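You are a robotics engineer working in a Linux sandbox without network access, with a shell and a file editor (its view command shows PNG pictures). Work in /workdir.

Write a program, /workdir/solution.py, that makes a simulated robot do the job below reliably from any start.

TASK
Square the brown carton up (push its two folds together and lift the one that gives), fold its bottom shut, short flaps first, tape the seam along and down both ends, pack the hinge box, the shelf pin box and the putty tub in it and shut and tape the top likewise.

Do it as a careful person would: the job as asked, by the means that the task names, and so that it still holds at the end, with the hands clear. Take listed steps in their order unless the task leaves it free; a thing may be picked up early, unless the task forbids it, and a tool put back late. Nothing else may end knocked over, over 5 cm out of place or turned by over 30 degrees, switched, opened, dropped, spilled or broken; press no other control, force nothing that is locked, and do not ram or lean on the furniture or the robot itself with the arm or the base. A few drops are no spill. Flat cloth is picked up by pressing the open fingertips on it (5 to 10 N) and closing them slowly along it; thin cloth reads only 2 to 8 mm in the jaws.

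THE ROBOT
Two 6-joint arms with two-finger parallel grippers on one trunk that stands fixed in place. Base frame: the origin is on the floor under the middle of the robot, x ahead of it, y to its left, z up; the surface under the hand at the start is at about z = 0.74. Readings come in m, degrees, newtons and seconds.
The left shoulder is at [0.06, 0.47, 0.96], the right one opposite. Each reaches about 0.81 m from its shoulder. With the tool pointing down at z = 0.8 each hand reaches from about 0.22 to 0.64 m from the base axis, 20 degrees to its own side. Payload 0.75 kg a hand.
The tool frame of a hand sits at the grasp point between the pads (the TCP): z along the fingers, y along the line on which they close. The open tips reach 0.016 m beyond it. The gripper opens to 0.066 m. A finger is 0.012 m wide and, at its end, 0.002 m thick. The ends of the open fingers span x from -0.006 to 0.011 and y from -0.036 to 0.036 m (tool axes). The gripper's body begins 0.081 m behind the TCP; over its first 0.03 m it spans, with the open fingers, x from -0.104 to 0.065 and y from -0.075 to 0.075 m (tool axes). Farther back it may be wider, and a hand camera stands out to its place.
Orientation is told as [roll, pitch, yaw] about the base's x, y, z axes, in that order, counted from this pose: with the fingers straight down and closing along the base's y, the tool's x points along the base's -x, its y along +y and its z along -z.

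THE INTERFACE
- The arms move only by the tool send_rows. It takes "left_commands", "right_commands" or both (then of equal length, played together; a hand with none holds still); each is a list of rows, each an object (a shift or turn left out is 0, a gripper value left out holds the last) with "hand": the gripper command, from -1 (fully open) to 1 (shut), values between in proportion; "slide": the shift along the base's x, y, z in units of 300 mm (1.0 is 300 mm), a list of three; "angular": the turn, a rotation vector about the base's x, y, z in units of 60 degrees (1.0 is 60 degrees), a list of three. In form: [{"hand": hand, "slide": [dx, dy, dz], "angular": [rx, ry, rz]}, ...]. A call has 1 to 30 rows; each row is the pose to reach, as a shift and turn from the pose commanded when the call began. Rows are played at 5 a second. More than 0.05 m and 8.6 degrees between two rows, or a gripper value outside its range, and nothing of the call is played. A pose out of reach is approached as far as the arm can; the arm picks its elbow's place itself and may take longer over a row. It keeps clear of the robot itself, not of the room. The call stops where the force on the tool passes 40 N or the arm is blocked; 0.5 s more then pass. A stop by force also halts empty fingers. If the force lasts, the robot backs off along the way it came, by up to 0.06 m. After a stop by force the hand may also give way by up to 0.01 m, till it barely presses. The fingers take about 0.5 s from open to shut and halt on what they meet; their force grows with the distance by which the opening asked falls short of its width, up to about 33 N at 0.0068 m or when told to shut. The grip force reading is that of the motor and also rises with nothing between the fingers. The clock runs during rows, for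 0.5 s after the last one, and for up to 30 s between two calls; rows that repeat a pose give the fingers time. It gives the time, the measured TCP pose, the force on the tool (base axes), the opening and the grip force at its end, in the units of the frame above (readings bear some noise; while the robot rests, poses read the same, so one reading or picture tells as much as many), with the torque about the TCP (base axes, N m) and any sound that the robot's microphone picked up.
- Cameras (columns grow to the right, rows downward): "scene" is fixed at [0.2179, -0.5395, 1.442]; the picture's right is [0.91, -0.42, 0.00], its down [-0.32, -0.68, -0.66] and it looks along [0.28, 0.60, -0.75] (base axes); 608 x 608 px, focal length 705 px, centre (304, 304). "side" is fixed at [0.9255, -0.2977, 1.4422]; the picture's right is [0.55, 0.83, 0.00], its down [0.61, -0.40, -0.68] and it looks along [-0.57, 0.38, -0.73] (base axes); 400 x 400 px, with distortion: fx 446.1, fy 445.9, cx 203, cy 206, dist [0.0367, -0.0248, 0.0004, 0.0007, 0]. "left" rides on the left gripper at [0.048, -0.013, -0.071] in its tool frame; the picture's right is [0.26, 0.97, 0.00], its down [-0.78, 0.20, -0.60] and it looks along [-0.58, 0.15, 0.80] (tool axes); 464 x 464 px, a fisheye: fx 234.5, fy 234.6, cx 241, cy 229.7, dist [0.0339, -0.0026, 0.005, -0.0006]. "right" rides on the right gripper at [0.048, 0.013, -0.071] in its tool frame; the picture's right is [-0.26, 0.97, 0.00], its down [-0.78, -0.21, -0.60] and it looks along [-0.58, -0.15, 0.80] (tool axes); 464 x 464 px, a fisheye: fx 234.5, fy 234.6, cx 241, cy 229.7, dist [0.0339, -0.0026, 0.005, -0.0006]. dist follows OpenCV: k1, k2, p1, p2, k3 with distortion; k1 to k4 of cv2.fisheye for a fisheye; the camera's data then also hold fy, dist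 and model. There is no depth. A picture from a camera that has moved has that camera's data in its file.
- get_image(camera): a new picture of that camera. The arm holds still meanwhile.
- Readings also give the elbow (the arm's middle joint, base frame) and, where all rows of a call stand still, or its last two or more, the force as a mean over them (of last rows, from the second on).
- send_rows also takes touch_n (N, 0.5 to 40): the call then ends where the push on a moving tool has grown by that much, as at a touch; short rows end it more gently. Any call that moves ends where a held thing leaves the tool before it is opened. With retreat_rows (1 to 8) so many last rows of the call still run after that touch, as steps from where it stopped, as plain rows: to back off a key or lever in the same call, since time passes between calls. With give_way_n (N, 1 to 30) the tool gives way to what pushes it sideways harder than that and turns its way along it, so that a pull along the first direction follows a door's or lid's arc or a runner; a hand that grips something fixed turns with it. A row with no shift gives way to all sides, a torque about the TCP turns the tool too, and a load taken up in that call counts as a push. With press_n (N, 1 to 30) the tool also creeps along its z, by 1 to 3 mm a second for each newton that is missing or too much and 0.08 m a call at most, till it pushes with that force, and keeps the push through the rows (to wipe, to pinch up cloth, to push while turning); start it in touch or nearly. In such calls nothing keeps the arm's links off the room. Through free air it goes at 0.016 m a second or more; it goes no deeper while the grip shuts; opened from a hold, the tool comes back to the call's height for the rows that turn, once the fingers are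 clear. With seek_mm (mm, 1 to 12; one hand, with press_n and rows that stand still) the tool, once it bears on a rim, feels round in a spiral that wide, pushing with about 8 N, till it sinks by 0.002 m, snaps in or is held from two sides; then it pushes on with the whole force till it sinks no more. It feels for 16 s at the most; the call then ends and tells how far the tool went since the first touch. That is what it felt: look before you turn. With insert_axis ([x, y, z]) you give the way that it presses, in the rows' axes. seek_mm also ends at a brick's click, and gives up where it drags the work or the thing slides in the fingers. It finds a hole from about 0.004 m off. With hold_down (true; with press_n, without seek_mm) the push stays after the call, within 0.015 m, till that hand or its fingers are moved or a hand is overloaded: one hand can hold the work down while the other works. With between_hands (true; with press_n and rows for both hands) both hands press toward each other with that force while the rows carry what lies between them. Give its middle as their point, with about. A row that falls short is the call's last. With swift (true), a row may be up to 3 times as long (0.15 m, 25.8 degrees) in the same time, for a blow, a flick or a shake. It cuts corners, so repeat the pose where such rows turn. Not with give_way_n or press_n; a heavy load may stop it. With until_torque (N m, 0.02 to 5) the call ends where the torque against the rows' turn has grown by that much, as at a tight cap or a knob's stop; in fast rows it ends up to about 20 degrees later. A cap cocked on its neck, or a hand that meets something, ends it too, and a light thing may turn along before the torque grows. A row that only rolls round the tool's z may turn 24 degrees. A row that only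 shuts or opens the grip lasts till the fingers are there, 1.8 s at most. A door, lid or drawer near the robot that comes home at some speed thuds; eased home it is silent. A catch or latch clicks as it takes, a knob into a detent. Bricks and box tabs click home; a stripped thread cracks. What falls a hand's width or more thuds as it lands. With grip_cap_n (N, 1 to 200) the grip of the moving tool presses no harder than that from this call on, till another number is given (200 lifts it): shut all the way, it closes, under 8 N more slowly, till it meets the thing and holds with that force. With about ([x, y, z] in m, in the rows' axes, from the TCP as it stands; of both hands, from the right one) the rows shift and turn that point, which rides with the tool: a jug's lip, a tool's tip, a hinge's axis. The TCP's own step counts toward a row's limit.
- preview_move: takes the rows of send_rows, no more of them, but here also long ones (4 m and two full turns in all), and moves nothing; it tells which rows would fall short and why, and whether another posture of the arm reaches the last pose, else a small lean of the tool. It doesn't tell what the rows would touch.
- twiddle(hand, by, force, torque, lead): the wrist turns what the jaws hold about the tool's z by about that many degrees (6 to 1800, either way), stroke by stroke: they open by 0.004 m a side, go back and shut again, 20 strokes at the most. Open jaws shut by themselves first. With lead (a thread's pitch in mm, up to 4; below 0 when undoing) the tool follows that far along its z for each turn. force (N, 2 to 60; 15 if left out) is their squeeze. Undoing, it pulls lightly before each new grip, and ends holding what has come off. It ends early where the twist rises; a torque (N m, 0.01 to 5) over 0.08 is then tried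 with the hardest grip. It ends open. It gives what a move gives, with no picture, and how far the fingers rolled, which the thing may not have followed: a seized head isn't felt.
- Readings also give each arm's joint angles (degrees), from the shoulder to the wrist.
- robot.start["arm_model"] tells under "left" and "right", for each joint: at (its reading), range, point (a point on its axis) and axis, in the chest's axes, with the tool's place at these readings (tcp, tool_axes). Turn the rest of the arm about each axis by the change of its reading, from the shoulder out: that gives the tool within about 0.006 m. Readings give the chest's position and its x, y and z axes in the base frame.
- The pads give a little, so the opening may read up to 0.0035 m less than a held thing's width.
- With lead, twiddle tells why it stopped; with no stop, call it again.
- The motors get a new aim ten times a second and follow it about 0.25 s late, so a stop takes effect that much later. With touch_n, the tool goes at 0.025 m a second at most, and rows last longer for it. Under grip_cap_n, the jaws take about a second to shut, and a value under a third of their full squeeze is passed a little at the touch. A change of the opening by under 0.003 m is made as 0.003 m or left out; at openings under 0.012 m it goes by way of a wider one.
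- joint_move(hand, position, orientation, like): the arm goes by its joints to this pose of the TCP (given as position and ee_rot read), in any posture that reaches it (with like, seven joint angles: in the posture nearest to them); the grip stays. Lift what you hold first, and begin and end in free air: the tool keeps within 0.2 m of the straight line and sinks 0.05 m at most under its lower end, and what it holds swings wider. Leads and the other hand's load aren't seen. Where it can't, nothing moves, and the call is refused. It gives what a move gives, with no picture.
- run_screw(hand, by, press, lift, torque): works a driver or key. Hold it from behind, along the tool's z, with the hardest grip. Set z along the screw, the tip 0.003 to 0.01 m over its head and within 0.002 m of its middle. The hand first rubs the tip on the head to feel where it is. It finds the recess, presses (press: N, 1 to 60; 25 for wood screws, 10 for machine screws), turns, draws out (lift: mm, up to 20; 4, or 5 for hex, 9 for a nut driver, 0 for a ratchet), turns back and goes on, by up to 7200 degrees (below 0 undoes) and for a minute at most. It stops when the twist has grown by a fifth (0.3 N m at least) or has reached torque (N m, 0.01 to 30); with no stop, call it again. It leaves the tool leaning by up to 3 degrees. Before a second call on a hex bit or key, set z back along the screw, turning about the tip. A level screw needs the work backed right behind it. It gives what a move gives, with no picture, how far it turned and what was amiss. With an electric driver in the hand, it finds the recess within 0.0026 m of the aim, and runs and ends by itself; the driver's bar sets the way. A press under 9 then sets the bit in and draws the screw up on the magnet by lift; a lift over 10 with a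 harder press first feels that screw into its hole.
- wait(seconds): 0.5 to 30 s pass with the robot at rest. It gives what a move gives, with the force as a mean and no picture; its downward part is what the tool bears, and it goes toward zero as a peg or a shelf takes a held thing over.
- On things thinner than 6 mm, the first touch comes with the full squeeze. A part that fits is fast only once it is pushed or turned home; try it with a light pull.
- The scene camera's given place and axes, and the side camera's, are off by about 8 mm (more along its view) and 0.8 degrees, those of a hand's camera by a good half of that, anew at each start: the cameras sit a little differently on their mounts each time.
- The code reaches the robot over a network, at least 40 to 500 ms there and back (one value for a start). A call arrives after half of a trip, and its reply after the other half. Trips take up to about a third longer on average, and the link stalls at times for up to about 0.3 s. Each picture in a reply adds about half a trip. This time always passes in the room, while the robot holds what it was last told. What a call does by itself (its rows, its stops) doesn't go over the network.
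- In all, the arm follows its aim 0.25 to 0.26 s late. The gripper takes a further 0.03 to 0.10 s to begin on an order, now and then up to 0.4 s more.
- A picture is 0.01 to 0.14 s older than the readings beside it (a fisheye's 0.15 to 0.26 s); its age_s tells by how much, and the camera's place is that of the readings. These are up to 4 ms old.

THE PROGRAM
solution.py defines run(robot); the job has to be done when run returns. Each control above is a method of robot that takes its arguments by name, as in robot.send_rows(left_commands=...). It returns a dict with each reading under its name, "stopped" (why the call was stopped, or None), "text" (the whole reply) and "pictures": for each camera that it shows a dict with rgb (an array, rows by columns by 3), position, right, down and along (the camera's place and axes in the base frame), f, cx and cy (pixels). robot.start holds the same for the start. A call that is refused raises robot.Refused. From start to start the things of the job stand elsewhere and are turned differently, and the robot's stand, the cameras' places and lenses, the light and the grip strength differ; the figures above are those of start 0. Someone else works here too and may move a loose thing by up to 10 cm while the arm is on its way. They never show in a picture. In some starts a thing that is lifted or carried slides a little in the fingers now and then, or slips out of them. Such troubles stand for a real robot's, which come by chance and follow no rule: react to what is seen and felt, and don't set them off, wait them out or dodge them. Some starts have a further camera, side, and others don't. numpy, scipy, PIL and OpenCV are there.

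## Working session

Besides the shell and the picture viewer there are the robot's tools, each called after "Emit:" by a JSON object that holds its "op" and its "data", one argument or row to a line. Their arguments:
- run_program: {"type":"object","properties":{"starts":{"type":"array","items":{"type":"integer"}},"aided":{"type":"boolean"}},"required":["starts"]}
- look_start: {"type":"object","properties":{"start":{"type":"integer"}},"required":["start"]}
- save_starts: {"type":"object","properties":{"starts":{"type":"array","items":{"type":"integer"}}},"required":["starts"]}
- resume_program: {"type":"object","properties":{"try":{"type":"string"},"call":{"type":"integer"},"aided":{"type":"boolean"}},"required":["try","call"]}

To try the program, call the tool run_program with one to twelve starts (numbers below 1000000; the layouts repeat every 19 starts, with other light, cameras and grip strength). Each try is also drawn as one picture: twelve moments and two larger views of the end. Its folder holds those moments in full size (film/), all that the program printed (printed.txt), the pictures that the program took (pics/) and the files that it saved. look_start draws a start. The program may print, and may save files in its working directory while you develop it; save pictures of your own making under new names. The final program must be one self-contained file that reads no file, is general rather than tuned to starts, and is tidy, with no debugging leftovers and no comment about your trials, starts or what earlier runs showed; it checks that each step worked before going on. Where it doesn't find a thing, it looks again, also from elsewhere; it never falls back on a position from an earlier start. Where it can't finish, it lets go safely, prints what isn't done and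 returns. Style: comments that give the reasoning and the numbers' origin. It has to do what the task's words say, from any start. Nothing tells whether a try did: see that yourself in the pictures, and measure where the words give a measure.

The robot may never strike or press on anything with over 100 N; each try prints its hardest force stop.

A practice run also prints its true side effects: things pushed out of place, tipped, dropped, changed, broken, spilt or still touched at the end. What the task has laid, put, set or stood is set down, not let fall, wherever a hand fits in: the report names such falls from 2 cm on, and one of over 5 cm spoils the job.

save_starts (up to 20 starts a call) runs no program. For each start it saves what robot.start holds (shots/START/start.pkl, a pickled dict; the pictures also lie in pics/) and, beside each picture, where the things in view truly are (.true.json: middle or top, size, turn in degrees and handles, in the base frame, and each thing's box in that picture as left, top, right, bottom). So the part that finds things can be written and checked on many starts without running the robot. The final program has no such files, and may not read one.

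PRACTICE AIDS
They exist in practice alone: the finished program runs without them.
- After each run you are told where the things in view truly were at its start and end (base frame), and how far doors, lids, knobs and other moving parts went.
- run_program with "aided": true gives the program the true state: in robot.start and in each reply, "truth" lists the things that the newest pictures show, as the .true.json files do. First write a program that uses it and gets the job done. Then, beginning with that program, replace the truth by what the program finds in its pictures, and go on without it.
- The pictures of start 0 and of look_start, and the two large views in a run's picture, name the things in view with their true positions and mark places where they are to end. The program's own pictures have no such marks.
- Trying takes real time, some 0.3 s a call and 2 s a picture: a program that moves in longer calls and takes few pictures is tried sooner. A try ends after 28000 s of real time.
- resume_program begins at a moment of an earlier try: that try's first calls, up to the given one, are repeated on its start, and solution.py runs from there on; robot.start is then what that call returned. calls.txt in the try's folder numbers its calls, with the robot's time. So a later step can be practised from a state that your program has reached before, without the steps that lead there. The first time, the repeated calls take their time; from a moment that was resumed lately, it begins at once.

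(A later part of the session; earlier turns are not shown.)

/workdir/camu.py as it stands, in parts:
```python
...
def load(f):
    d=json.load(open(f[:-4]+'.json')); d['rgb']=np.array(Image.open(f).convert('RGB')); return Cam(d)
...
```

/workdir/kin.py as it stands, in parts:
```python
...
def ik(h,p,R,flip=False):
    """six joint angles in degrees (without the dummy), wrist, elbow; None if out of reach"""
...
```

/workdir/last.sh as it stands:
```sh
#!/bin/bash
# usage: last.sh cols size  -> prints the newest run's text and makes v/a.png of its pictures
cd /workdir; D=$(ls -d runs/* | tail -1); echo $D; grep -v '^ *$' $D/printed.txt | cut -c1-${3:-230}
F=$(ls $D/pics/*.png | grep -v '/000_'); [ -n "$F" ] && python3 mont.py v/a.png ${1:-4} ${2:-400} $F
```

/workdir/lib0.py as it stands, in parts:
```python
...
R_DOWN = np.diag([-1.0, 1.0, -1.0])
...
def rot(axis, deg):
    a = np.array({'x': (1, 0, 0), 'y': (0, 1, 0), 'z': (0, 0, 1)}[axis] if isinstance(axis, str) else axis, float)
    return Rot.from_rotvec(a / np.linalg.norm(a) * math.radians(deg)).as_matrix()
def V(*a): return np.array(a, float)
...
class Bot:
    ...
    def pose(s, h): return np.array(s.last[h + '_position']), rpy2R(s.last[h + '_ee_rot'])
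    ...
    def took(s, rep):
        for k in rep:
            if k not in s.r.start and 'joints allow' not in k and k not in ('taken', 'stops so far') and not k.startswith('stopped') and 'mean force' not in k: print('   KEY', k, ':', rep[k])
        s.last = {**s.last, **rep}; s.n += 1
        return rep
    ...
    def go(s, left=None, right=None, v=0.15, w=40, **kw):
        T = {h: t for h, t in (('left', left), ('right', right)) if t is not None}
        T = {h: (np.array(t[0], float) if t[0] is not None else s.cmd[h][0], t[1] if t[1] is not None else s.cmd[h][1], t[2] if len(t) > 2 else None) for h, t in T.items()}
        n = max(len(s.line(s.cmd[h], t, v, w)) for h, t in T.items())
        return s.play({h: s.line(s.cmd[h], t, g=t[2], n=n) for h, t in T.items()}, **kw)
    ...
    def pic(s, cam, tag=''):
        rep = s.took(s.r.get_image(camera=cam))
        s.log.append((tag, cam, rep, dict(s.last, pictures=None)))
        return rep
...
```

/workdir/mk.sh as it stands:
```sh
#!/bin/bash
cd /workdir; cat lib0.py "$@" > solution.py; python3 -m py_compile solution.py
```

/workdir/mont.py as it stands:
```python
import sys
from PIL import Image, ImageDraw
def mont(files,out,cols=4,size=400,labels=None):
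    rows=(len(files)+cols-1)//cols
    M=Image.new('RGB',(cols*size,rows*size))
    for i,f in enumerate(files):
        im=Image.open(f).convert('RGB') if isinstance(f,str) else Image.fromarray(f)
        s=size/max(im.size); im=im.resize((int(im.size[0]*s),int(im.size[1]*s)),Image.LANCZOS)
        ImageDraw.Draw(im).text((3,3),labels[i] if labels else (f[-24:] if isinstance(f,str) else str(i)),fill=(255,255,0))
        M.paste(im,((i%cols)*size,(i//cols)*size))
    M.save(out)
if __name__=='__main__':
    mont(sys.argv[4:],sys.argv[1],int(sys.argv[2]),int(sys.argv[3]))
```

Emit:
{"op": "run_program", "data": {
  "starts": [0],
  "aided": true
}}

```text
start 0: the program ran to its end; ended at 47 s after 33 calls; force stops 0; side effects: return carton left is still touched; picture: runs/010_start0/film.png
truly, at the start (base frame, m): brown carton middle [0.38, -0.095, 0.742], turned 90.0 degrees; hinge box middle [0.45, 0.378, 0.77], turned -94.0 degrees; brown carton inside top [0.425, -0.095, 0.818], turned 90.0 degrees; shelf pin box middle [0.36, 0.38, 0.767], turned -86.0 degrees; putty tub middle [0.275, 0.381, 0.772], turned -91.0 degrees; brown carton front top flap middle [0.291, -0.095, 0.742], turned to 0.0 degrees (shut 90.0, open 0.0); brown carton back top flap middle [0.291, 0.055, 0.751], turned to 0.0 degrees (shut 90.0, open 0.0); brown carton left top flap middle [0.295, -0.13, 0.748], turned to 0.0 degrees (shut 90.0, open 0.0); brown carton back wall middle [0.38, 0.055, 0.751], turned to 178.0 degrees (shut 90.0, open 0.0); brown carton left wall middle [0.38, -0.13, 0.748], turned to 2.0 degrees (shut 90.0, open 0.0); returns board middle [0.365, 0.379, 0.746], turned -91.0 degrees; brown carton right top flap middle [0.295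, 0.09, 0.744], turned to -0.0 degrees (shut 90.0, open 0.0); brown carton left bottom flap middle [0.465, -0.13, 0.748], turned to 0.0 degrees (shut 90.0, open 0.0); brown carton front bottom flap middle [0.469, -0.095, 0.742], turned to 0.0 degrees (shut 90.0, open 0.0); brown carton back bottom flap middle [0.469, 0.055, 0.751], turned to 0.0 degrees (shut 90.0, open 0.0); red tape gun middle [0.384, -0.331, 0.769], turned 11.0 degrees
truly, at the end (base frame, m): brown carton middle [0.38, -0.014, 0.742], turned 92.0 degrees; hinge box middle [0.45, 0.378, 0.77], turned -94.0 degrees; brown carton inside top [0.424, -0.012, 0.818], turned 92.0 degrees; shelf pin box middle [0.36, 0.38, 0.767], turned -86.0 degrees; putty tub middle [0.275, 0.381, 0.772], turned -91.0 degrees; brown carton left wall middle [0.381, -0.049, 0.748], turned to 2.0 degrees (shut 90.0, open 0.0); brown carton left top flap middle [0.296, -0.052, 0.748], turned to 0.0 degrees (shut 90.0, open 0.0); brown carton left bottom flap middle [0.466, -0.046, 0.748], turned to 0.0 degrees (shut 90.0, open 0.0); brown carton front top flap middle [0.291, -0.017, 0.742], turned to 0.0 degrees (shut 90.0, open 0.0); brown carton front bottom flap middle [0.469, -0.011, 0.742], turned to 0.0 degrees (shut 90.0, open 0.0); brown carton back wall middle [0.374, 0.136, 0.751], turned to 178.0 degrees (shut 90.0, open 0.0); brown carton right top flap middle [0.288, 0.168, 0.744], turned to -0.0 degrees (shut 90.0, open 0.0); brown carton back bottom flap middle [0.463, 0.139, 0.751], turned to 0.0 degrees (shut 90.0, open 0.0); brown carton back top flap middle [0.286, 0.133, 0.751], turned to 0.0 degrees (shut 90.0, open 0.0); returns board middle [0.365, 0.379, 0.746], turned -91.0 degrees; red tape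 gun middle [0.384, -0.331, 0.769], turned 11.0 degrees
truly, parts that move: brown carton front top flap turns from 90 (shut) to 0 (open) degrees: 0 at the start, 0 to 0 on the way, 0 at the end; brown carton back top flap turns from 90 (shut) to 0 (open) degrees: 0 at the start, 0 to 0 on the way, 0 at the end; brown carton left top flap turns from 90 (shut) to 0 (open) degrees: 0 at the start, 0 to 0 on the way, 0 at the end; brown carton back wall turns from 90 (shut) to 0 (open) degrees: 178 at the start, 178 to 178 on the way, 178 at the end; brown carton left wall turns from 90 (shut) to 0 (open) degrees: 2 at the start, 2 to 2 on the way, 2 at the end; brown carton right top flap turns from 90 (shut) to 0 (open) degrees: -0 at the start, -0 to -0 on the way, -0 at the end; brown carton left bottom flap turns from 90 (shut) to 0 (open) degrees: 0 at the start, 0 to 0 on the way, 0 at the end; brown carton front bottom flap turns from 90 (shut) to 0 (open) degrees: 0 at the start, 0 to 0 on the way, 0 at the end
```

```bash
cd /workdir; ./last.sh 4 400
```

```text
runs/010_start0
[3]  L (375 242 802) (-3 1 1) R (376 -151 744) (-3 -5 2) W=2 carton[0.377, -0.038, 0.742] y91.0 t0
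touch right 0.739 [ 0.3766 -0.1679  0.7465] [-3.3 -4.4  9.3]
touch left 0.739 [0.3749 0.2421 0.7439] [-7.5  5.9 12.3]
[12]  L (375 242 744) (-8 6 12) R (377 -168 746) (-3 -3 7) W=2 carton[0.377, -0.036, 0.742] y91.0 t0
[13] 0.003 L (374 242 744) (1 -1 -2) R (375 -169 747) (2 2 -3) W=2 carton[0.377, -0.036, 0.742] y91.0 t0
[14] 1 L (371 237 745) (-2 2 -0) R (372 -164 748) (-1 0 0) W=2 carton[0.377, -0.036, 0.742] y91.0 t0
[15] 2 L (373 230 746) (-2 2 1) R (374 -156 751) (-3 -2 0) W=2 carton[0.376, -0.038, 0.742] y91.0 t0
[16] 3 L (377 225 748) (-4 4 2) R (376 -151 752) (-4 -5 4) W=2 carton[0.376, -0.042, 0.742] y90.0 t0
[17] 4 L (376 224 751) (-2 4 -4) R (378 -149 753) (-4 -7 4) W=2 carton[0.377, -0.042, 0.742] y91.0 t0
[18] 5 L (371 209 764) (-1 0 -5) R (373 -135 756) (-1 0 -2) W=2 carton[0.376, -0.041, 0.742] y91.0 t0
[20] 60 L (374 178 858) (-0 0 -4) R (376 -129 754) (-5 -4 7) W=2 carton[0.377, -0.04, 0.742] y91.0 t0
[21] 70 L (375 159 870) (-1 0 -3) R (378 -125 755) (-3 -4 6) W=2 carton[0.378, -0.037, 0.742] y91.0 t0
[22] 80 L (374 145 879) (-2 3 -1) R (381 -116 755) (-1 -3 5) W=2 carton[0.38, -0.027, 0.742] y92.0 t0
[23] 90 L (377 127 885) (-3 3 2) R (382 -102 755) (-0 -0 4) W=2 carton[0.38, -0.015, 0.742] y92.0 t0
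[25] 100 L (376 101 883) (-3 3 2) R (379 -101 756) (1 0 2) W=2 carton[0.38, -0.014, 0.742] y92.0 t0
[26] 105 L (377 89 880) (-4 3 2) R (379 -101 756) (0 1 3) W=2 carton[0.38, -0.014, 0.742] y92.0 t0
[28]  L (378 117 874) (5 -3 -3) R (379 -101 756) (1 1 2) W=2 carton[0.38, -0.014, 0.742] y92.0 t0
[29]  L (380 145 877) (5 -3 -2) R (379 -101 756) (1 0 2) W=2 carton[0.38, -0.014, 0.742] y92.0 t0
[30]  L (380 176 878) (6 -3 -2) R (379 -101 756) (1 -0 3) W=2 carton[0.38, -0.014, 0.742] y92.0 t0
[31]  L (379 214 880) (5 -2 -2) R (379 -101 756) (-1 0 4) W=2 carton[0.38, -0.014, 0.742] y92.0 t0
[32]  T W=2 carton[0.38, -0.014, 0.742] y92.0 t0 pe gun[0.384, -0.331, 0.769] y11.0 t0
```

View /workdir/v/a.png

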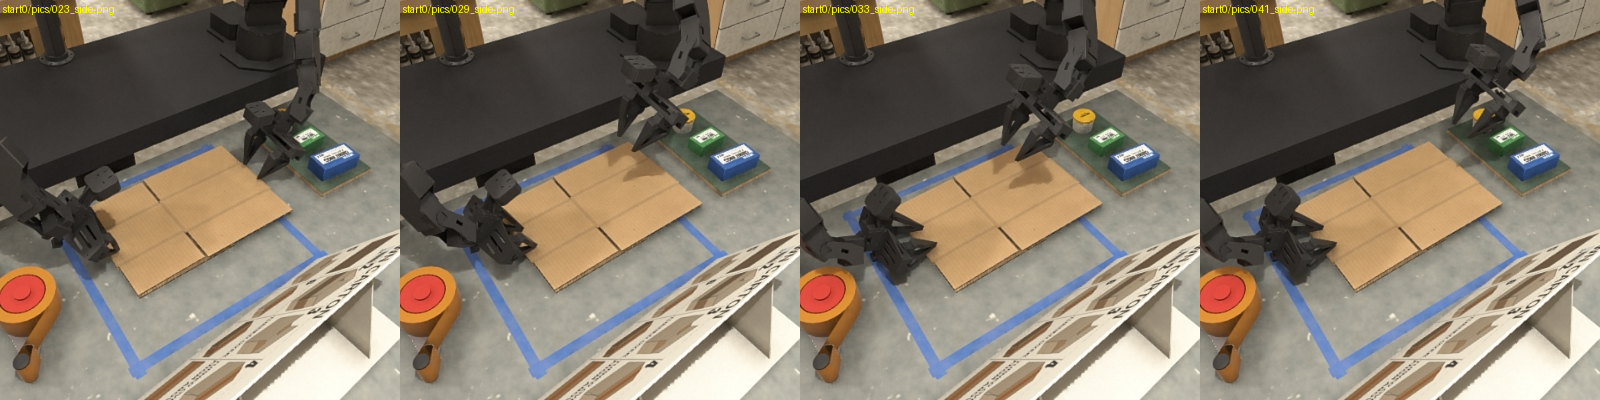

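```bash
cd /workdir; cat > ex/e7.py <<'E'
def main(b):
    rng=np.random.default_rng(int(b.r.start['left_position'][0]*1e4)); D=[]
    def rec(): D.append({h:(b.cmd[h],b.pose(h),b.last[h+'_joint angles'],b.last[h+'_wrist_force'],b.last[h+'_moment']) for h in ('left','right')})
    rec()
    for i in range(14):
        T={}
        for h,s in (('left',1),('right',-1)):
            T[h]=(V(rng.uniform(0.30,0.42),s*rng.uniform(0.13,0.25),rng.uniform(0.87,1.0)),rot('y',rng.uniform(-25,15))@rot('x',-s*rng.uniform(0,40))@rot('z',-s*rng.uniform(-40,50))@R_DOWN)
        b.go(**T); rec()
        b.took(b.r.wait(seconds=0.5)); rec()
        b.pic('left'); b.pic('right')
        for k in range(5):
            a=(0.002,0.005,0.01,0.02,0.005)[k]
            b.go(**{h:(b.cmd[h][0]+rng.normal(size=3)*a*0.6,rot(rng.normal(size=3),a*200)@b.cmd[h][1]) for h in T}); rec()
    pickle.dump(D,open('D.pkl','wb'))
E
./mk.sh ex/g.py ex/e7.py
```

```text
(no output)
```

Emit:
{"op": "run_program", "data": {
  "starts": [0,1,9],
  "aided": true
}}

```text
start 0: the program ran to its end; ended at 131 s after 126 calls; force stops 0; side effects: none; picture: runs/011_start0/film.png
truly, at the start (base frame, m): brown carton middle [0.38, -0.095, 0.742], turned 90.0 degrees; hinge box middle [0.45, 0.378, 0.77], turned -94.0 degrees; brown carton inside top [0.425, -0.095, 0.818], turned 90.0 degrees; shelf pin box middle [0.36, 0.38, 0.767], turned -86.0 degrees; putty tub middle [0.275, 0.381, 0.772], turned -91.0 degrees; brown carton front top flap middle [0.291, -0.095, 0.742], turned to 0.0 degrees (shut 90.0, open 0.0); brown carton back top flap middle [0.291, 0.055, 0.751], turned to 0.0 degrees (shut 90.0, open 0.0); brown carton left top flap middle [0.295, -0.13, 0.748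], turned to 0.0 degrees (shut 90.0, open 0.0); brown carton back wall middle [0.38, 0.055, 0.751], turned to 178.0 degrees (shut 90.0, open 0.0); brown carton left wall middle [0.38, -0.13, 0.748], turned to 2.0 degrees (shut 90.0, open 0.0); returns board middle [0.365, 0.379, 0.746], turned -91.0 degrees; brown carton right top flap middle [0.295, 0.09, 0.744], turned to -0.0 degrees (shut 90.0, open 0.0); brown carton left bottom flap middle [0.465, -0.13, 0.748], turned to 0.0 degrees (shut 90.0, open 0.0); brown carton front bottom flap middle [0.469, -0.095, 0.742], turned to 0.0 degrees (shut 90.0, open 0.0); brown carton back bottom flap middle [0.469, 0.055, 0.751], turned to 0.0 degrees (shut 90.0, open 0.0); red tape gun middle [0.384, -0.331, 0.769], turned 11.0 degrees
truly, at the end (base frame, m): brown carton middle [0.38, -0.095, 0.742], turned 90.0 degrees; hinge box middle [0.45, 0.378, 0.77], turned -94.0 degrees; brown carton inside top [0.425, -0.095, 0.818], turned 90.0 degrees; shelf pin box middle [0.36, 0.38, 0.767], turned -86.0 degrees; putty tub middle [0.275, 0.381, 0.772], turned -91.0 degrees; brown carton left wall middle [0.38, -0.13, 0.748], turned to 2.0 degrees (shut 90.0, open 0.0); brown carton back top flap middle [0.291, 0.055, 0.751], turned to 0.0 degrees (shut 90.0, open 0.0); brown carton left bottom flap middle [0.465, -0.13, 0.748], turned to 0.0 degrees (shut 90.0, open 0.0); red tape gun middle [0.384, -0.331, 0.769], turned 11.0 degrees; brown carton back wall middle [0.38, 0.055, 0.751], turned to 178.0 degrees (shut 90.0, open 0.0); brown carton left top flap middle [0.295, -0.13, 0.748], turned to 0.0 degrees (shut 90.0, open 0.0); brown carton front bottom flap middle [0.469, -0.095, 0.742], turned to 0.0 degrees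 (shut 90.0, open 0.0); brown carton front top flap middle [0.291, -0.095, 0.742], turned to 0.0 degrees (shut 90.0, open 0.0); brown carton back bottom flap middle [0.469, 0.055, 0.751], turned to 0.0 degrees (shut 90.0, open 0.0); returns board middle [0.365, 0.379, 0.746], turned -91.0 degrees; carton leaflet middle [0.735, -0.024, 0.873], turned -84.0 degrees
truly, parts that move: brown carton front top flap turns from 90 (shut) to 0 (open) degrees: 0 at the start, 0 to 0 on the way, 0 at the end; brown carton back top flap turns from 90 (shut) to 0 (open) degrees: 0 at the start, 0 to 0 on the way, 0 at the end; brown carton left top flap turns from 90 (shut) to 0 (open) degrees: 0 at the start, 0 to 0 on the way, 0 at the end; brown carton back wall turns from 90 (shut) to 0 (open) degrees: 178 at the start, 178 to 178 on the way, 178 at the end; brown carton left wall turns from 90 (shut) to 0 (open) degrees: 2 at the start, 2 to 2 on the way, 2 at the end; brown carton right top flap turns from 90 (shut) to 0 (open) degrees: -0 at the start, -0 to -0 on the way, -0 at the end; brown carton left bottom flap turns from 90 (shut) to 0 (open) degrees: 0 at the start, 0 to 0 on the way, 0 at the end; brown carton front bottom flap turns from 90 (shut) to 0 (open) degrees: 0 at the start, 0 to 0 on the way, 0 at the end

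start 1: the program ran to its end; ended at 135 s after 126 calls; force stops 0; side effects: none; picture: runs/011_start1/film.png
truly, at the start (base frame, m): hinge box middle [0.431, 0.383, 0.77], turned -88.0 degrees; brown carton inside top [0.425, -0.045, 0.818], turned 90.0 degrees; shelf pin box middle [0.341, 0.374, 0.767], turned -80.0 degrees; putty tub middle [0.256, 0.366, 0.772], turned -84.0 degrees; brown carton left wall middle [0.38, -0.08, 0.748], turned to 2.0 degrees (shut 90.0, open 0.0); brown carton left top flap middle [0.295, -0.08, 0.748], turned to 0.0 degrees (shut 90.0, open 0.0); brown carton front top flap middle [0.291, -0.045, 0.742], turned to 0.0 degrees (shut 90.0, open 0.0); brown carton left bottom flap middle [0.465, -0.08, 0.748], turned to 0.0 degrees (shut 90.0, open 0.0); brown carton front bottom flap middle [0.469, -0.045, 0.742], turned to 0.0 degrees (shut 90.0, open 0.0); brown carton back wall middle [0.38, 0.105, 0.751], turned to 178.0 degrees (shut 90.0, open 0.0); brown carton back top flap middle [0.291, 0.105, 0.751], turned to 0.0 degrees (shut 90.0, open 0.0); brown carton back bottom flap middle [0.469, 0.105, 0.751], turned to 0.0 degrees (shut 90.0, open 0.0); brown carton right wall middle [0.38, 0.14, 0.744], turned to 2.0 degrees (shut 90.0, open 0.0); returns board middle [0.346, 0.375, 0.746], turned -84.0 degrees; brown carton right top flap middle [0.295, 0.14, 0.744], turned to -0.0 degrees (shut 90.0, open 0.0); red tape gun middle [0.398, -0.26, 0.769], turned 7.0 degrees
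truly, at the end (base frame, m): brown carton middle [0.38, -0.045, 0.742], turned 90.0 degrees; hinge box middle [0.431, 0.383, 0.77], turned -88.0 degrees; brown carton inside top [0.425, -0.045, 0.818], turned 90.0 degrees; shelf pin box middle [0.341, 0.374, 0.767], turned -80.0 degrees; putty tub middle [0.256, 0.366, 0.772], turned -84.0 degrees; brown carton right top flap middle [0.295, 0.14, 0.744], turned to -0.0 degrees (shut 90.0, open 0.0); brown carton right wall middle [0.38, 0.14, 0.744], turned to 2.0 degrees (shut 90.0, open 0.0); brown carton back top flap middle [0.291, 0.105, 0.751], turned to 0.0 degrees (shut 90.0, open 0.0); brown carton back wall middle [0.38, 0.105, 0.751], turned to 178.0 degrees (shut 90.0, open 0.0); brown carton left top flap middle [0.295, -0.08, 0.748], turned to 0.0 degrees (shut 90.0, open 0.0); brown carton left wall middle [0.38, -0.08, 0.748], turned to 2.0 degrees (shut 90.0, open 0.0); brown carton front top flap middle [0.291, -0.045, 0.742], turned to 0.0 degrees (shut 90.0, open 0.0); brown carton right bottom flap middle [0.465, 0.14, 0.744], turned to -0.0 degrees (shut 90.0, open 0.0); brown carton back bottom flap middle [0.469, 0.105, 0.751], turned to 0.0 degrees (shut 90.0, open 0.0); red tape gun middle [0.398, -0.26, 0.769], turned 7.0 degrees; brown carton left bottom flap middle [0.465, -0.08, 0.748], turned to 0.0 degrees (shut 90.0, open 0.0)
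truly, parts that move: brown carton left wall turns from 90 (shut) to 0 (open) degrees: 2 at the start, 2 to 2 on the way, 2 at the end; brown carton left top flap turns from 90 (shut) to 0 (open) degrees: 0 at the start, 0 to 0 on the way, 0 at the end; brown carton front top flap turns from 90 (shut) to 0 (open) degrees: 0 at the start, 0 to 0 on the way, 0 at the end; brown carton left bottom flap turns from 90 (shut) to 0 (open) degrees: 0 at the start, 0 to 0 on the way, 0 at the end; brown carton front bottom flap turns from 90 (shut) to 0 (open) degrees: 0 at the start, 0 to 0 on the way, 0 at the end; brown carton back wall turns from 90 (shut) to 0 (open) degrees: 178 at the start, 178 to 178 on the way, 178 at the end; brown carton back top flap turns from 90 (shut) to 0 (open) degrees: 0 at the start, 0 to 0 on the way, 0 at the end; brown carton back bottom flap turns from 90 (shut) to 0 (open) degrees: 0 at the start, 0 to 0 on the way, 0 at the end

start 9: the program ran to its end; ended at 113 s after 126 calls; force stops 0; side effects: none; picture: runs/011_start9/film.png
truly, at the start (base frame, m): brown carton middle [0.38, -0.045, 0.742], turned 90.0 degrees; hinge box middle [0.524, 0.405, 0.77], turned -86.0 degrees; brown carton inside top [0.425, -0.045, 0.818], turned 90.0 degrees; shelf pin box middle [0.435, 0.393, 0.767], turned -78.0 degrees; putty tub middle [0.35, 0.381, 0.772], turned -82.0 degrees; brown carton left wall middle [0.38, -0.08, 0.748], turned to 2.0 degrees (shut 90.0, open 0.0); brown carton left top flap middle [0.295, -0.08, 0.748], turned to 0.0 degrees (shut 90.0, open 0.0); brown carton front top flap middle [0.291, -0.045, 0.742], turned to 0.0 degrees (shut 90.0, open 0.0); brown carton left bottom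 flap middle [0.465, -0.08, 0.748], turned to 0.0 degrees (shut 90.0, open 0.0); brown carton back wall middle [0.38, 0.105, 0.751], turned to 178.0 degrees (shut 90.0, open 0.0); brown carton front bottom flap middle [0.469, -0.045, 0.742], turned to 0.0 degrees (shut 90.0, open 0.0); brown carton back top flap middle [0.291, 0.105, 0.751], turned to 0.0 degrees (shut 90.0, open 0.0); returns board middle [0.439, 0.394, 0.746], turned -82.0 degrees; brown carton back bottom flap middle [0.469, 0.105, 0.751], turned to 0.0 degrees (shut 90.0, open 0.0); brown carton right wall middle [0.38, 0.14, 0.744], turned to 2.0 degrees (shut 90.0, open 0.0); brown carton right top flap middle [0.295, 0.14, 0.744], turned to -0.0 degrees (shut 90.0, open 0.0)
truly, at the end (base frame, m): brown carton middle [0.38, -0.045, 0.742], turned 90.0 degrees; hinge box middle [0.524, 0.405, 0.77], turned -86.0 degrees; brown carton inside top [0.425, -0.045, 0.818], turned 90.0 degrees; shelf pin box middle [0.435, 0.393, 0.767], turned -78.0 degrees; putty tub middle [0.35, 0.381, 0.772], turned -82.0 degrees; brown carton right wall middle [0.38, 0.14, 0.744], turned to 2.0 degrees (shut 90.0, open 0.0); brown carton right top flap middle [0.295, 0.14, 0.744], turned to -0.0 degrees (shut 90.0, open 0.0); brown carton back wall middle [0.38, 0.105, 0.751], turned to 178.0 degrees (shut 90.0, open 0.0); brown carton back top flap middle [0.291, 0.105, 0.751], turned to 0.0 degrees (shut 90.0, open 0.0); brown carton right bottom flap middle [0.465, 0.14, 0.744], turned to -0.0 degrees (shut 90.0, open 0.0); brown carton back bottom flap middle [0.469, 0.105, 0.751], turned to 0.0 degrees (shut 90.0, open 0.0); red tape gun middle [0.445, -0.31, 0.769], turned 16.0 degrees; returns board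 middle [0.439, 0.394, 0.746], turned -82.0 degrees; brown carton front top flap middle [0.291, -0.045, 0.742], turned to 0.0 degrees (shut 90.0, open 0.0); brown carton front bottom flap middle [0.469, -0.045, 0.742], turned to 0.0 degrees (shut 90.0, open 0.0); brown carton left wall middle [0.38, -0.08, 0.748], turned to 2.0 degrees (shut 90.0, open 0.0)
truly, parts that move: brown carton left wall turns from 90 (shut) to 0 (open) degrees: 2 at the start, 2 to 2 on the way, 2 at the end; brown carton left top flap turns from 90 (shut) to 0 (open) degrees: 0 at the start, 0 to 0 on the way, 0 at the end; brown carton front top flap turns from 90 (shut) to 0 (open) degrees: 0 at the start, 0 to 0 on the way, 0 at the end; brown carton left bottom flap turns from 90 (shut) to 0 (open) degrees: 0 at the start, 0 to 0 on the way, 0 at the end; brown carton back wall turns from 90 (shut) to 0 (open) degrees: 178 at the start, 178 to 178 on the way, 178 at the end; brown carton front bottom flap turns from 90 (shut) to 0 (open) degrees: 0 at the start, 0 to 0 on the way, 0 at the end; brown carton back top flap turns from 90 (shut) to 0 (open) degrees: 0 at the start, 0 to 0 on the way, 0 at the end; brown carton back bottom flap turns from 90 (shut) to 0 (open) degrees: 0 at the start, 0 to 0 on the way, 0 at the end
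```

```bash
cd /workdir; cat > t2.py <<'E'
import pickle,glob,numpy as np
from kin import *
np.set_printoptions(precision=2,suppress=True,linewidth=170)
for f in sorted(glob.glob('runs/01[123]*/D.pkl')):
  D=pickle.load(open(f,'rb'))
  for h in ('left','right'):
    C=np.array([ik(h,*d[h][0])[0] for d in D]); Q=np.array([ik(h,*d[h][1])[0] for d in D]); J=np.array([np.delete(d[h][2],2) for d in D])
    E=C-Q; dQ=np.diff(Q,axis=0); E=E[1:]
    print(f,h,'ik-joint',(Q-J).mean(0),(Q-J).std(0))
    o=[]
    for j in range(6):
        p=dQ[:,j]>0.3; n=dQ[:,j]<-0.3
        o.append(f'{E[p,j].mean():.2f}({E[p,j].std():.2f})/{E[n,j].mean():.2f}({E[n,j].std():.2f})')
    print('   ',' '.join(o),' creep',np.abs(dQ[1::7]).mean(0))
E
python3 t2.py
```

```text
runs/011_start0/D.pkl left ik-joint [ 0.01 -0.08  0.1   0.   -0.07  0.05] [0.03 0.04 0.05 0.08 0.05 0.08]
    0.17(0.31)/0.10(0.29) 0.45(0.33)/-0.62(0.40) 0.13(0.32)/-0.81(0.25) -0.35(0.56)/-0.52(0.80) 0.18(0.47)/-0.27(0.45) 0.23(0.89)/0.32(0.75)  creep [0.02 0.06 0.11 0.18 0.12 0.07]
runs/011_start0/D.pkl right ik-joint [ 0.01 -0.08  0.1  -0.02 -0.05  0.07] [0.04 0.04 0.04 0.05 0.06 0.07]
    0.48(0.31)/0.24(0.29) 1.07(0.31)/-0.15(0.33) -0.08(0.28)/-0.87(0.35) -0.30(0.70)/-1.10(0.65) 0.10(0.49)/-0.48(0.42) 0.70(0.95)/0.25(0.88)  creep [0.02 0.07 0.11 0.12 0.11 0.09]
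runs/011_start1/D.pkl left ik-joint [ 0.   -0.09  0.11 -0.01 -0.06  0.06] [0.03 0.04 0.05 0.09 0.06 0.1 ]
    0.09(0.30)/-0.23(0.21) 0.84(0.26)/-0.34(0.42) 0.01(0.21)/-0.84(0.29) 0.61(0.99)/0.33(1.00) 0.24(0.29)/-0.30(0.30) -0.48(1.03)/-0.95(1.16)  creep [0.03 0.07 0.13 0.17 0.13 0.08]
runs/011_start1/D.pkl right ik-joint [ 0.01 -0.08  0.11 -0.04 -0.06  0.09] [0.04 0.04 0.05 0.09 0.06 0.09]
    0.21(0.34)/0.07(0.34) 1.24(0.24)/0.06(0.41) 0.10(0.37)/-0.75(0.29) 0.01(0.69)/-0.24(0.87) -0.14(0.55)/-0.63(0.53) 0.03(0.83)/-0.30(0.83)  creep [0.02 0.04 0.1  0.16 0.11 0.12]
runs/011_start9/D.pkl left ik-joint [ 0.01 -0.08  0.1  -0.02 -0.05  0.06] [0.04 0.04 0.04 0.07 0.06 0.07]
    0.10(0.30)/-0.09(0.25) 0.91(0.24)/-0.47(0.40) 0.30(0.25)/-0.91(0.37) 0.49(0.80)/-0.02(0.77) 0.14(0.51)/-0.47(0.47) -0.34(0.83)/-0.60(0.86)  creep [0.03 0.04 0.11 0.21 0.09 0.18]
runs/011_start9/D.pkl right ik-joint [ 0.   -0.08  0.11  0.   -0.05  0.04] [0.04 0.04 0.05 0.09 0.06 0.09]
    0.13(0.31)/0.10(0.32) 1.17(0.27)/-0.07(0.40) 0.46(0.37)/-0.47(0.28) -0.17(1.02)/-0.76(1.05) -0.53(0.56)/-1.01(0.56) 0.27(1.26)/-0.13(1.07)  creep [0.04 0.05 0.08 0.23 0.1  0.15]
```

```bash
cd /workdir && cat lib0.py && cat ex/g.py && cat mk.sh last.sh
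```

```text
import math, time, pickle
import numpy as np
import cv2
from scipy.spatial.transform import Rotation as Rot, Slerp

R_DOWN = np.diag([-1.0, 1.0, -1.0])
def rpy2R(rpy): return Rot.from_euler('xyz', rpy, degrees=True).as_matrix() @ R_DOWN
def R2rpy(R): return Rot.from_matrix(R @ R_DOWN.T).as_euler('xyz', degrees=True)
def rot(axis, deg):
    a = np.array({'x': (1, 0, 0), 'y': (0, 1, 0), 'z': (0, 0, 1)}[axis] if isinstance(axis, str) else axis, float)
    return Rot.from_rotvec(a / np.linalg.norm(a) * math.radians(deg)).as_matrix()
def V(*a): return np.array(a, float)
def unit(v): v = np.asarray(v, float); return v / np.linalg.norm(v)
def ang(Ra, Rb): return math.degrees(Rot.from_matrix(Ra @ Rb.T).magnitude())
def frame(z, y):
    z = unit(z); y = np.asarray(y, float); y = unit(y - z * (y @ z))
    return np.stack([np.cross(y, z), y, z], 1)
np.set_printoptions(precision=4, suppress=True, linewidth=160)

class Bot:
    def __init__(s, robot):
        s.r = robot; s.last = robot.start; s.log = []
        s.cmd = {h: s.pose(h) for h in ('left', 'right')}
        s.n = 0
    def pose(s, h): return np.array(s.last[h + '_position']), rpy2R(s.last[h + '_ee_rot'])
    def force(s, h): return np.array(s.last[h + '_wrist_force'])
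    def width(s, h): return s.last[h + '_width']
    def took(s, rep):
        for k in rep:
            if k not in s.r.start and 'joints allow' not in k and k not in ('taken', 'stops so far') and not k.startswith('stopped') and 'mean force' not in k: print('   KEY', k, ':', rep[k])
        s.last = {**s.last, **rep}; s.n += 1
        return rep
    def show(s, tag='', hs=('left', 'right')):
        for h in hs:
            p, R = s.pose(h)
            print(f"[{s.n}] {tag} {h[0]} p={p} err={np.round((p - s.cmd[h][0]) * 1000)} a={ang(R, s.cmd[h][1]):.1f} F={s.last[h + '_wrist_force']} M={s.last[h + '_moment']} w={s.width(h)} q={np.round(s.last[h + '_joint angles']).astype(int)}")
    def play(s, paths, **kw):
        n = max(len(v) for v in paths.values())
        for i in range(0, n, 30):
            args = {}; end = {}
            for h, P in paths.items():
                P = (P + [P[-1]] * (n - len(P)))[i:i + 30]
                p0, R0 = s.cmd[h]; rows = []
                for p, R, g in P:
                    row = {'slide': list(map(float, (p - p0) / 0.3)), 'angular': list(map(float, Rot.from_matrix(R @ R0.T).as_rotvec(degrees=True) / 60))}
                    if g is not None: row['hand'] = float(g)
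                    rows.append(row)
                args[h + '_commands'] = rows; end[h] = P[-1][:2]
            rep = s.took(s.r.send_rows(**args, **kw))
            for h in paths: s.cmd[h] = end[h]
            if rep['stopped']:
                print('STOP', rep['stopped'])
                for h in paths: s.cmd[h] = s.pose(h)
                return rep
        return rep
    def line(s, a, b, v=0.15, w=40, g=None, n=None):
        if n is None: n = max(1, math.ceil(np.linalg.norm(b[0] - a[0]) / (v / 5)), math.ceil(ang(a[1], b[1]) / (w / 5)))
        sl = Slerp([0, 1], Rot.from_matrix([a[1], b[1]]))
        return [(a[0] + (b[0] - a[0]) * t, sl(t).as_matrix(), g) for t in np.arange(1, n + 1) / n]
    def go(s, left=None, right=None, v=0.15, w=40, **kw):
        T = {h: t for h, t in (('left', left), ('right', right)) if t is not None}
        T = {h: (np.array(t[0], float) if t[0] is not None else s.cmd[h][0], t[1] if t[1] is not None else s.cmd[h][1], t[2] if len(t) > 2 else None) for h, t in T.items()}
        n = max(len(s.line(s.cmd[h], t, v, w)) for h, t in T.items())
        return s.play({h: s.line(s.cmd[h], t, g=t[2], n=n) for h, t in T.items()}, **kw)
    def settle(s, h, p, R=None, k=2):
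        for _ in range(k):
            e = np.array(p) - s.pose(h)[0]
            if np.linalg.norm(e) < 0.001: break
            s.go(**{h: (s.cmd[h][0] + e, None)})
    def grip(s, h, g, **kw): return s.play({h: [(*s.cmd[h], g)]}, **kw)
    def pic(s, cam, tag=''):
        rep = s.took(s.r.get_image(camera=cam))
        s.log.append((tag, cam, rep, dict(s.last, pictures=None)))
        return rep
    def T(s): return {t['name'].replace('brown carton ', ''): t for t in s.last.get('truth') or []}
    def state(s, gun=False):
        T = s.T(); out = []
        for n, t in sorted(T.items()):
            if 'flap' in n and abs(t['now']) > 1.5: out.append(''.join(w[0] for w in n.split()[:2]).upper() + f"={t['now']:.0f}")
        w = [t['now'] if n != 'back wall' else 180 - t['now'] for n, t in T.items() if 'wall' in n]
        if w: out.append(f'W={w[0]:.0f}')
        for n, t in sorted(T.items()):
            if 'now' not in t and n not in ('hinge box', 'shelf pin box', 'putty tub', 'returns board', 'carton leaflet', 'inside') and (gun or n != 'red tape gun'):
                out.append(f"{n[-6:]}{t.get('centre')} y{t.get('yaw')} t{t.get('tilt')}")
        return ' '.join(out)
    def tell(s, tag=''): print(f'[{s.n}] {tag} T', s.state(True))
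    def save(s): pickle.dump(s.log, open('log.pkl', 'wb'))

def run(robot):
    b = Bot(robot)
    try: main(b)
    finally:
        b.save(); print(' ' * 3000)
def tip(p,R): return V(*p)-R@V(0,0,0.016)
ROLLER=V(0.2346,-0.033,0)
Z=V(0,0,1)
def gunR(m,beta):
    m=unit(m); t=math.radians(beta); X=-math.cos(t)*Z-math.sin(t)*m; Y=-math.cos(t)*m+math.sin(t)*Z
    return np.stack([X,Y,np.cross(X,Y)],1)
AL=15; GP=V(0.025,0,-0.008)
GR=rot('y',-AL)@R_DOWN
def hand(roller,G): return (V(*roller)+G@(GP-ROLLER),G@GR)
def roller_now(b):
    p,R=b.pose('right'); G=R@GR.T; return p+G@(ROLLER-GP)
from scipy.optimize import least_squares
def gun_true(b):
    t=b.T().get('red tape gun')
    if t is None: return None
    G0=b.pose('right')[1]@GR.T; c=np.array(t['centre']); h=np.array(t['handles'][0])
    def res(x):
        G=Rot.from_rotvec(x).as_matrix()@G0
        dy=(math.degrees(math.atan2(G[1,0],G[0,0]))-t['yaw']+180)%360-180
        return np.r_[(G@V(0.0931,0.0176,0)-(c-h))*1000, dy*math.hypot(G[0,0],G[1,0])*1.5, (math.degrees(math.acos(np.clip(G[2,2],-1,1)))-t['tilt'])*1.5, x*0.3]
    G=Rot.from_rotvec(least_squares(res,np.ones(3)*0.01).x).as_matrix()@G0
    return (h+c-G@V(0.0931,0.0176,0))/2,G
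def recal(b):
    global GR,GP
    o,G=gun_true(b); p,R=b.pose('right'); GR=G.T@R; GP=G.T@(p-o); print('GP',GP,'tool z',GR[:,2],'tool y',GR[:,1])
def rt(b,tag=''):
    g=gun_true(b); print(f'[{b.n}]',tag,'roller read',roller_now(b),'true',None if g is None else g[0]+g[1]@ROLLER,'axis',None if g is None else g[1][:,2].round(2),'F',b.force('right'),'M',b.last['right_moment'],'w',b.width('right'))
def RR(t): return rot('x',t)@rot('z',90)@R_DOWN
def RL(t): return rot('x',-t)@rot('z',-90)@R_DOWN
def TP(p,R,g=None): return (tip(p,R),R,g)
def tipnow(b,h): p,R=b.pose(h); return p+0.016*R[:,2]
def i3(v): return '('+' '.join(f'{a:.0f}' for a in v)+')'
def st(b,tag=''):
    print(f'[{b.n}]',tag,'L',i3(1000*tipnow(b,'left')),i3(b.force('left')),'R',i3(1000*tipnow(b,'right')),i3(b.force('right')),b.state())
#!/bin/bash
cd /workdir; cat lib0.py "$@" > solution.py; python3 -m py_compile solution.py
#!/bin/bash
# usage: last.sh cols size  -> prints the newest run's text and makes v/a.png of its pictures
cd /workdir; D=$(ls -d runs/* | tail -1); echo $D; grep -v '^ *$' $D/printed.txt | cut -c1-${3:-230}
F=$(ls $D/pics/*.png | grep -v '/000_'); [ -n "$F" ] && python3 mont.py v/a.png ${1:-4} ${2:-400} $F
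```

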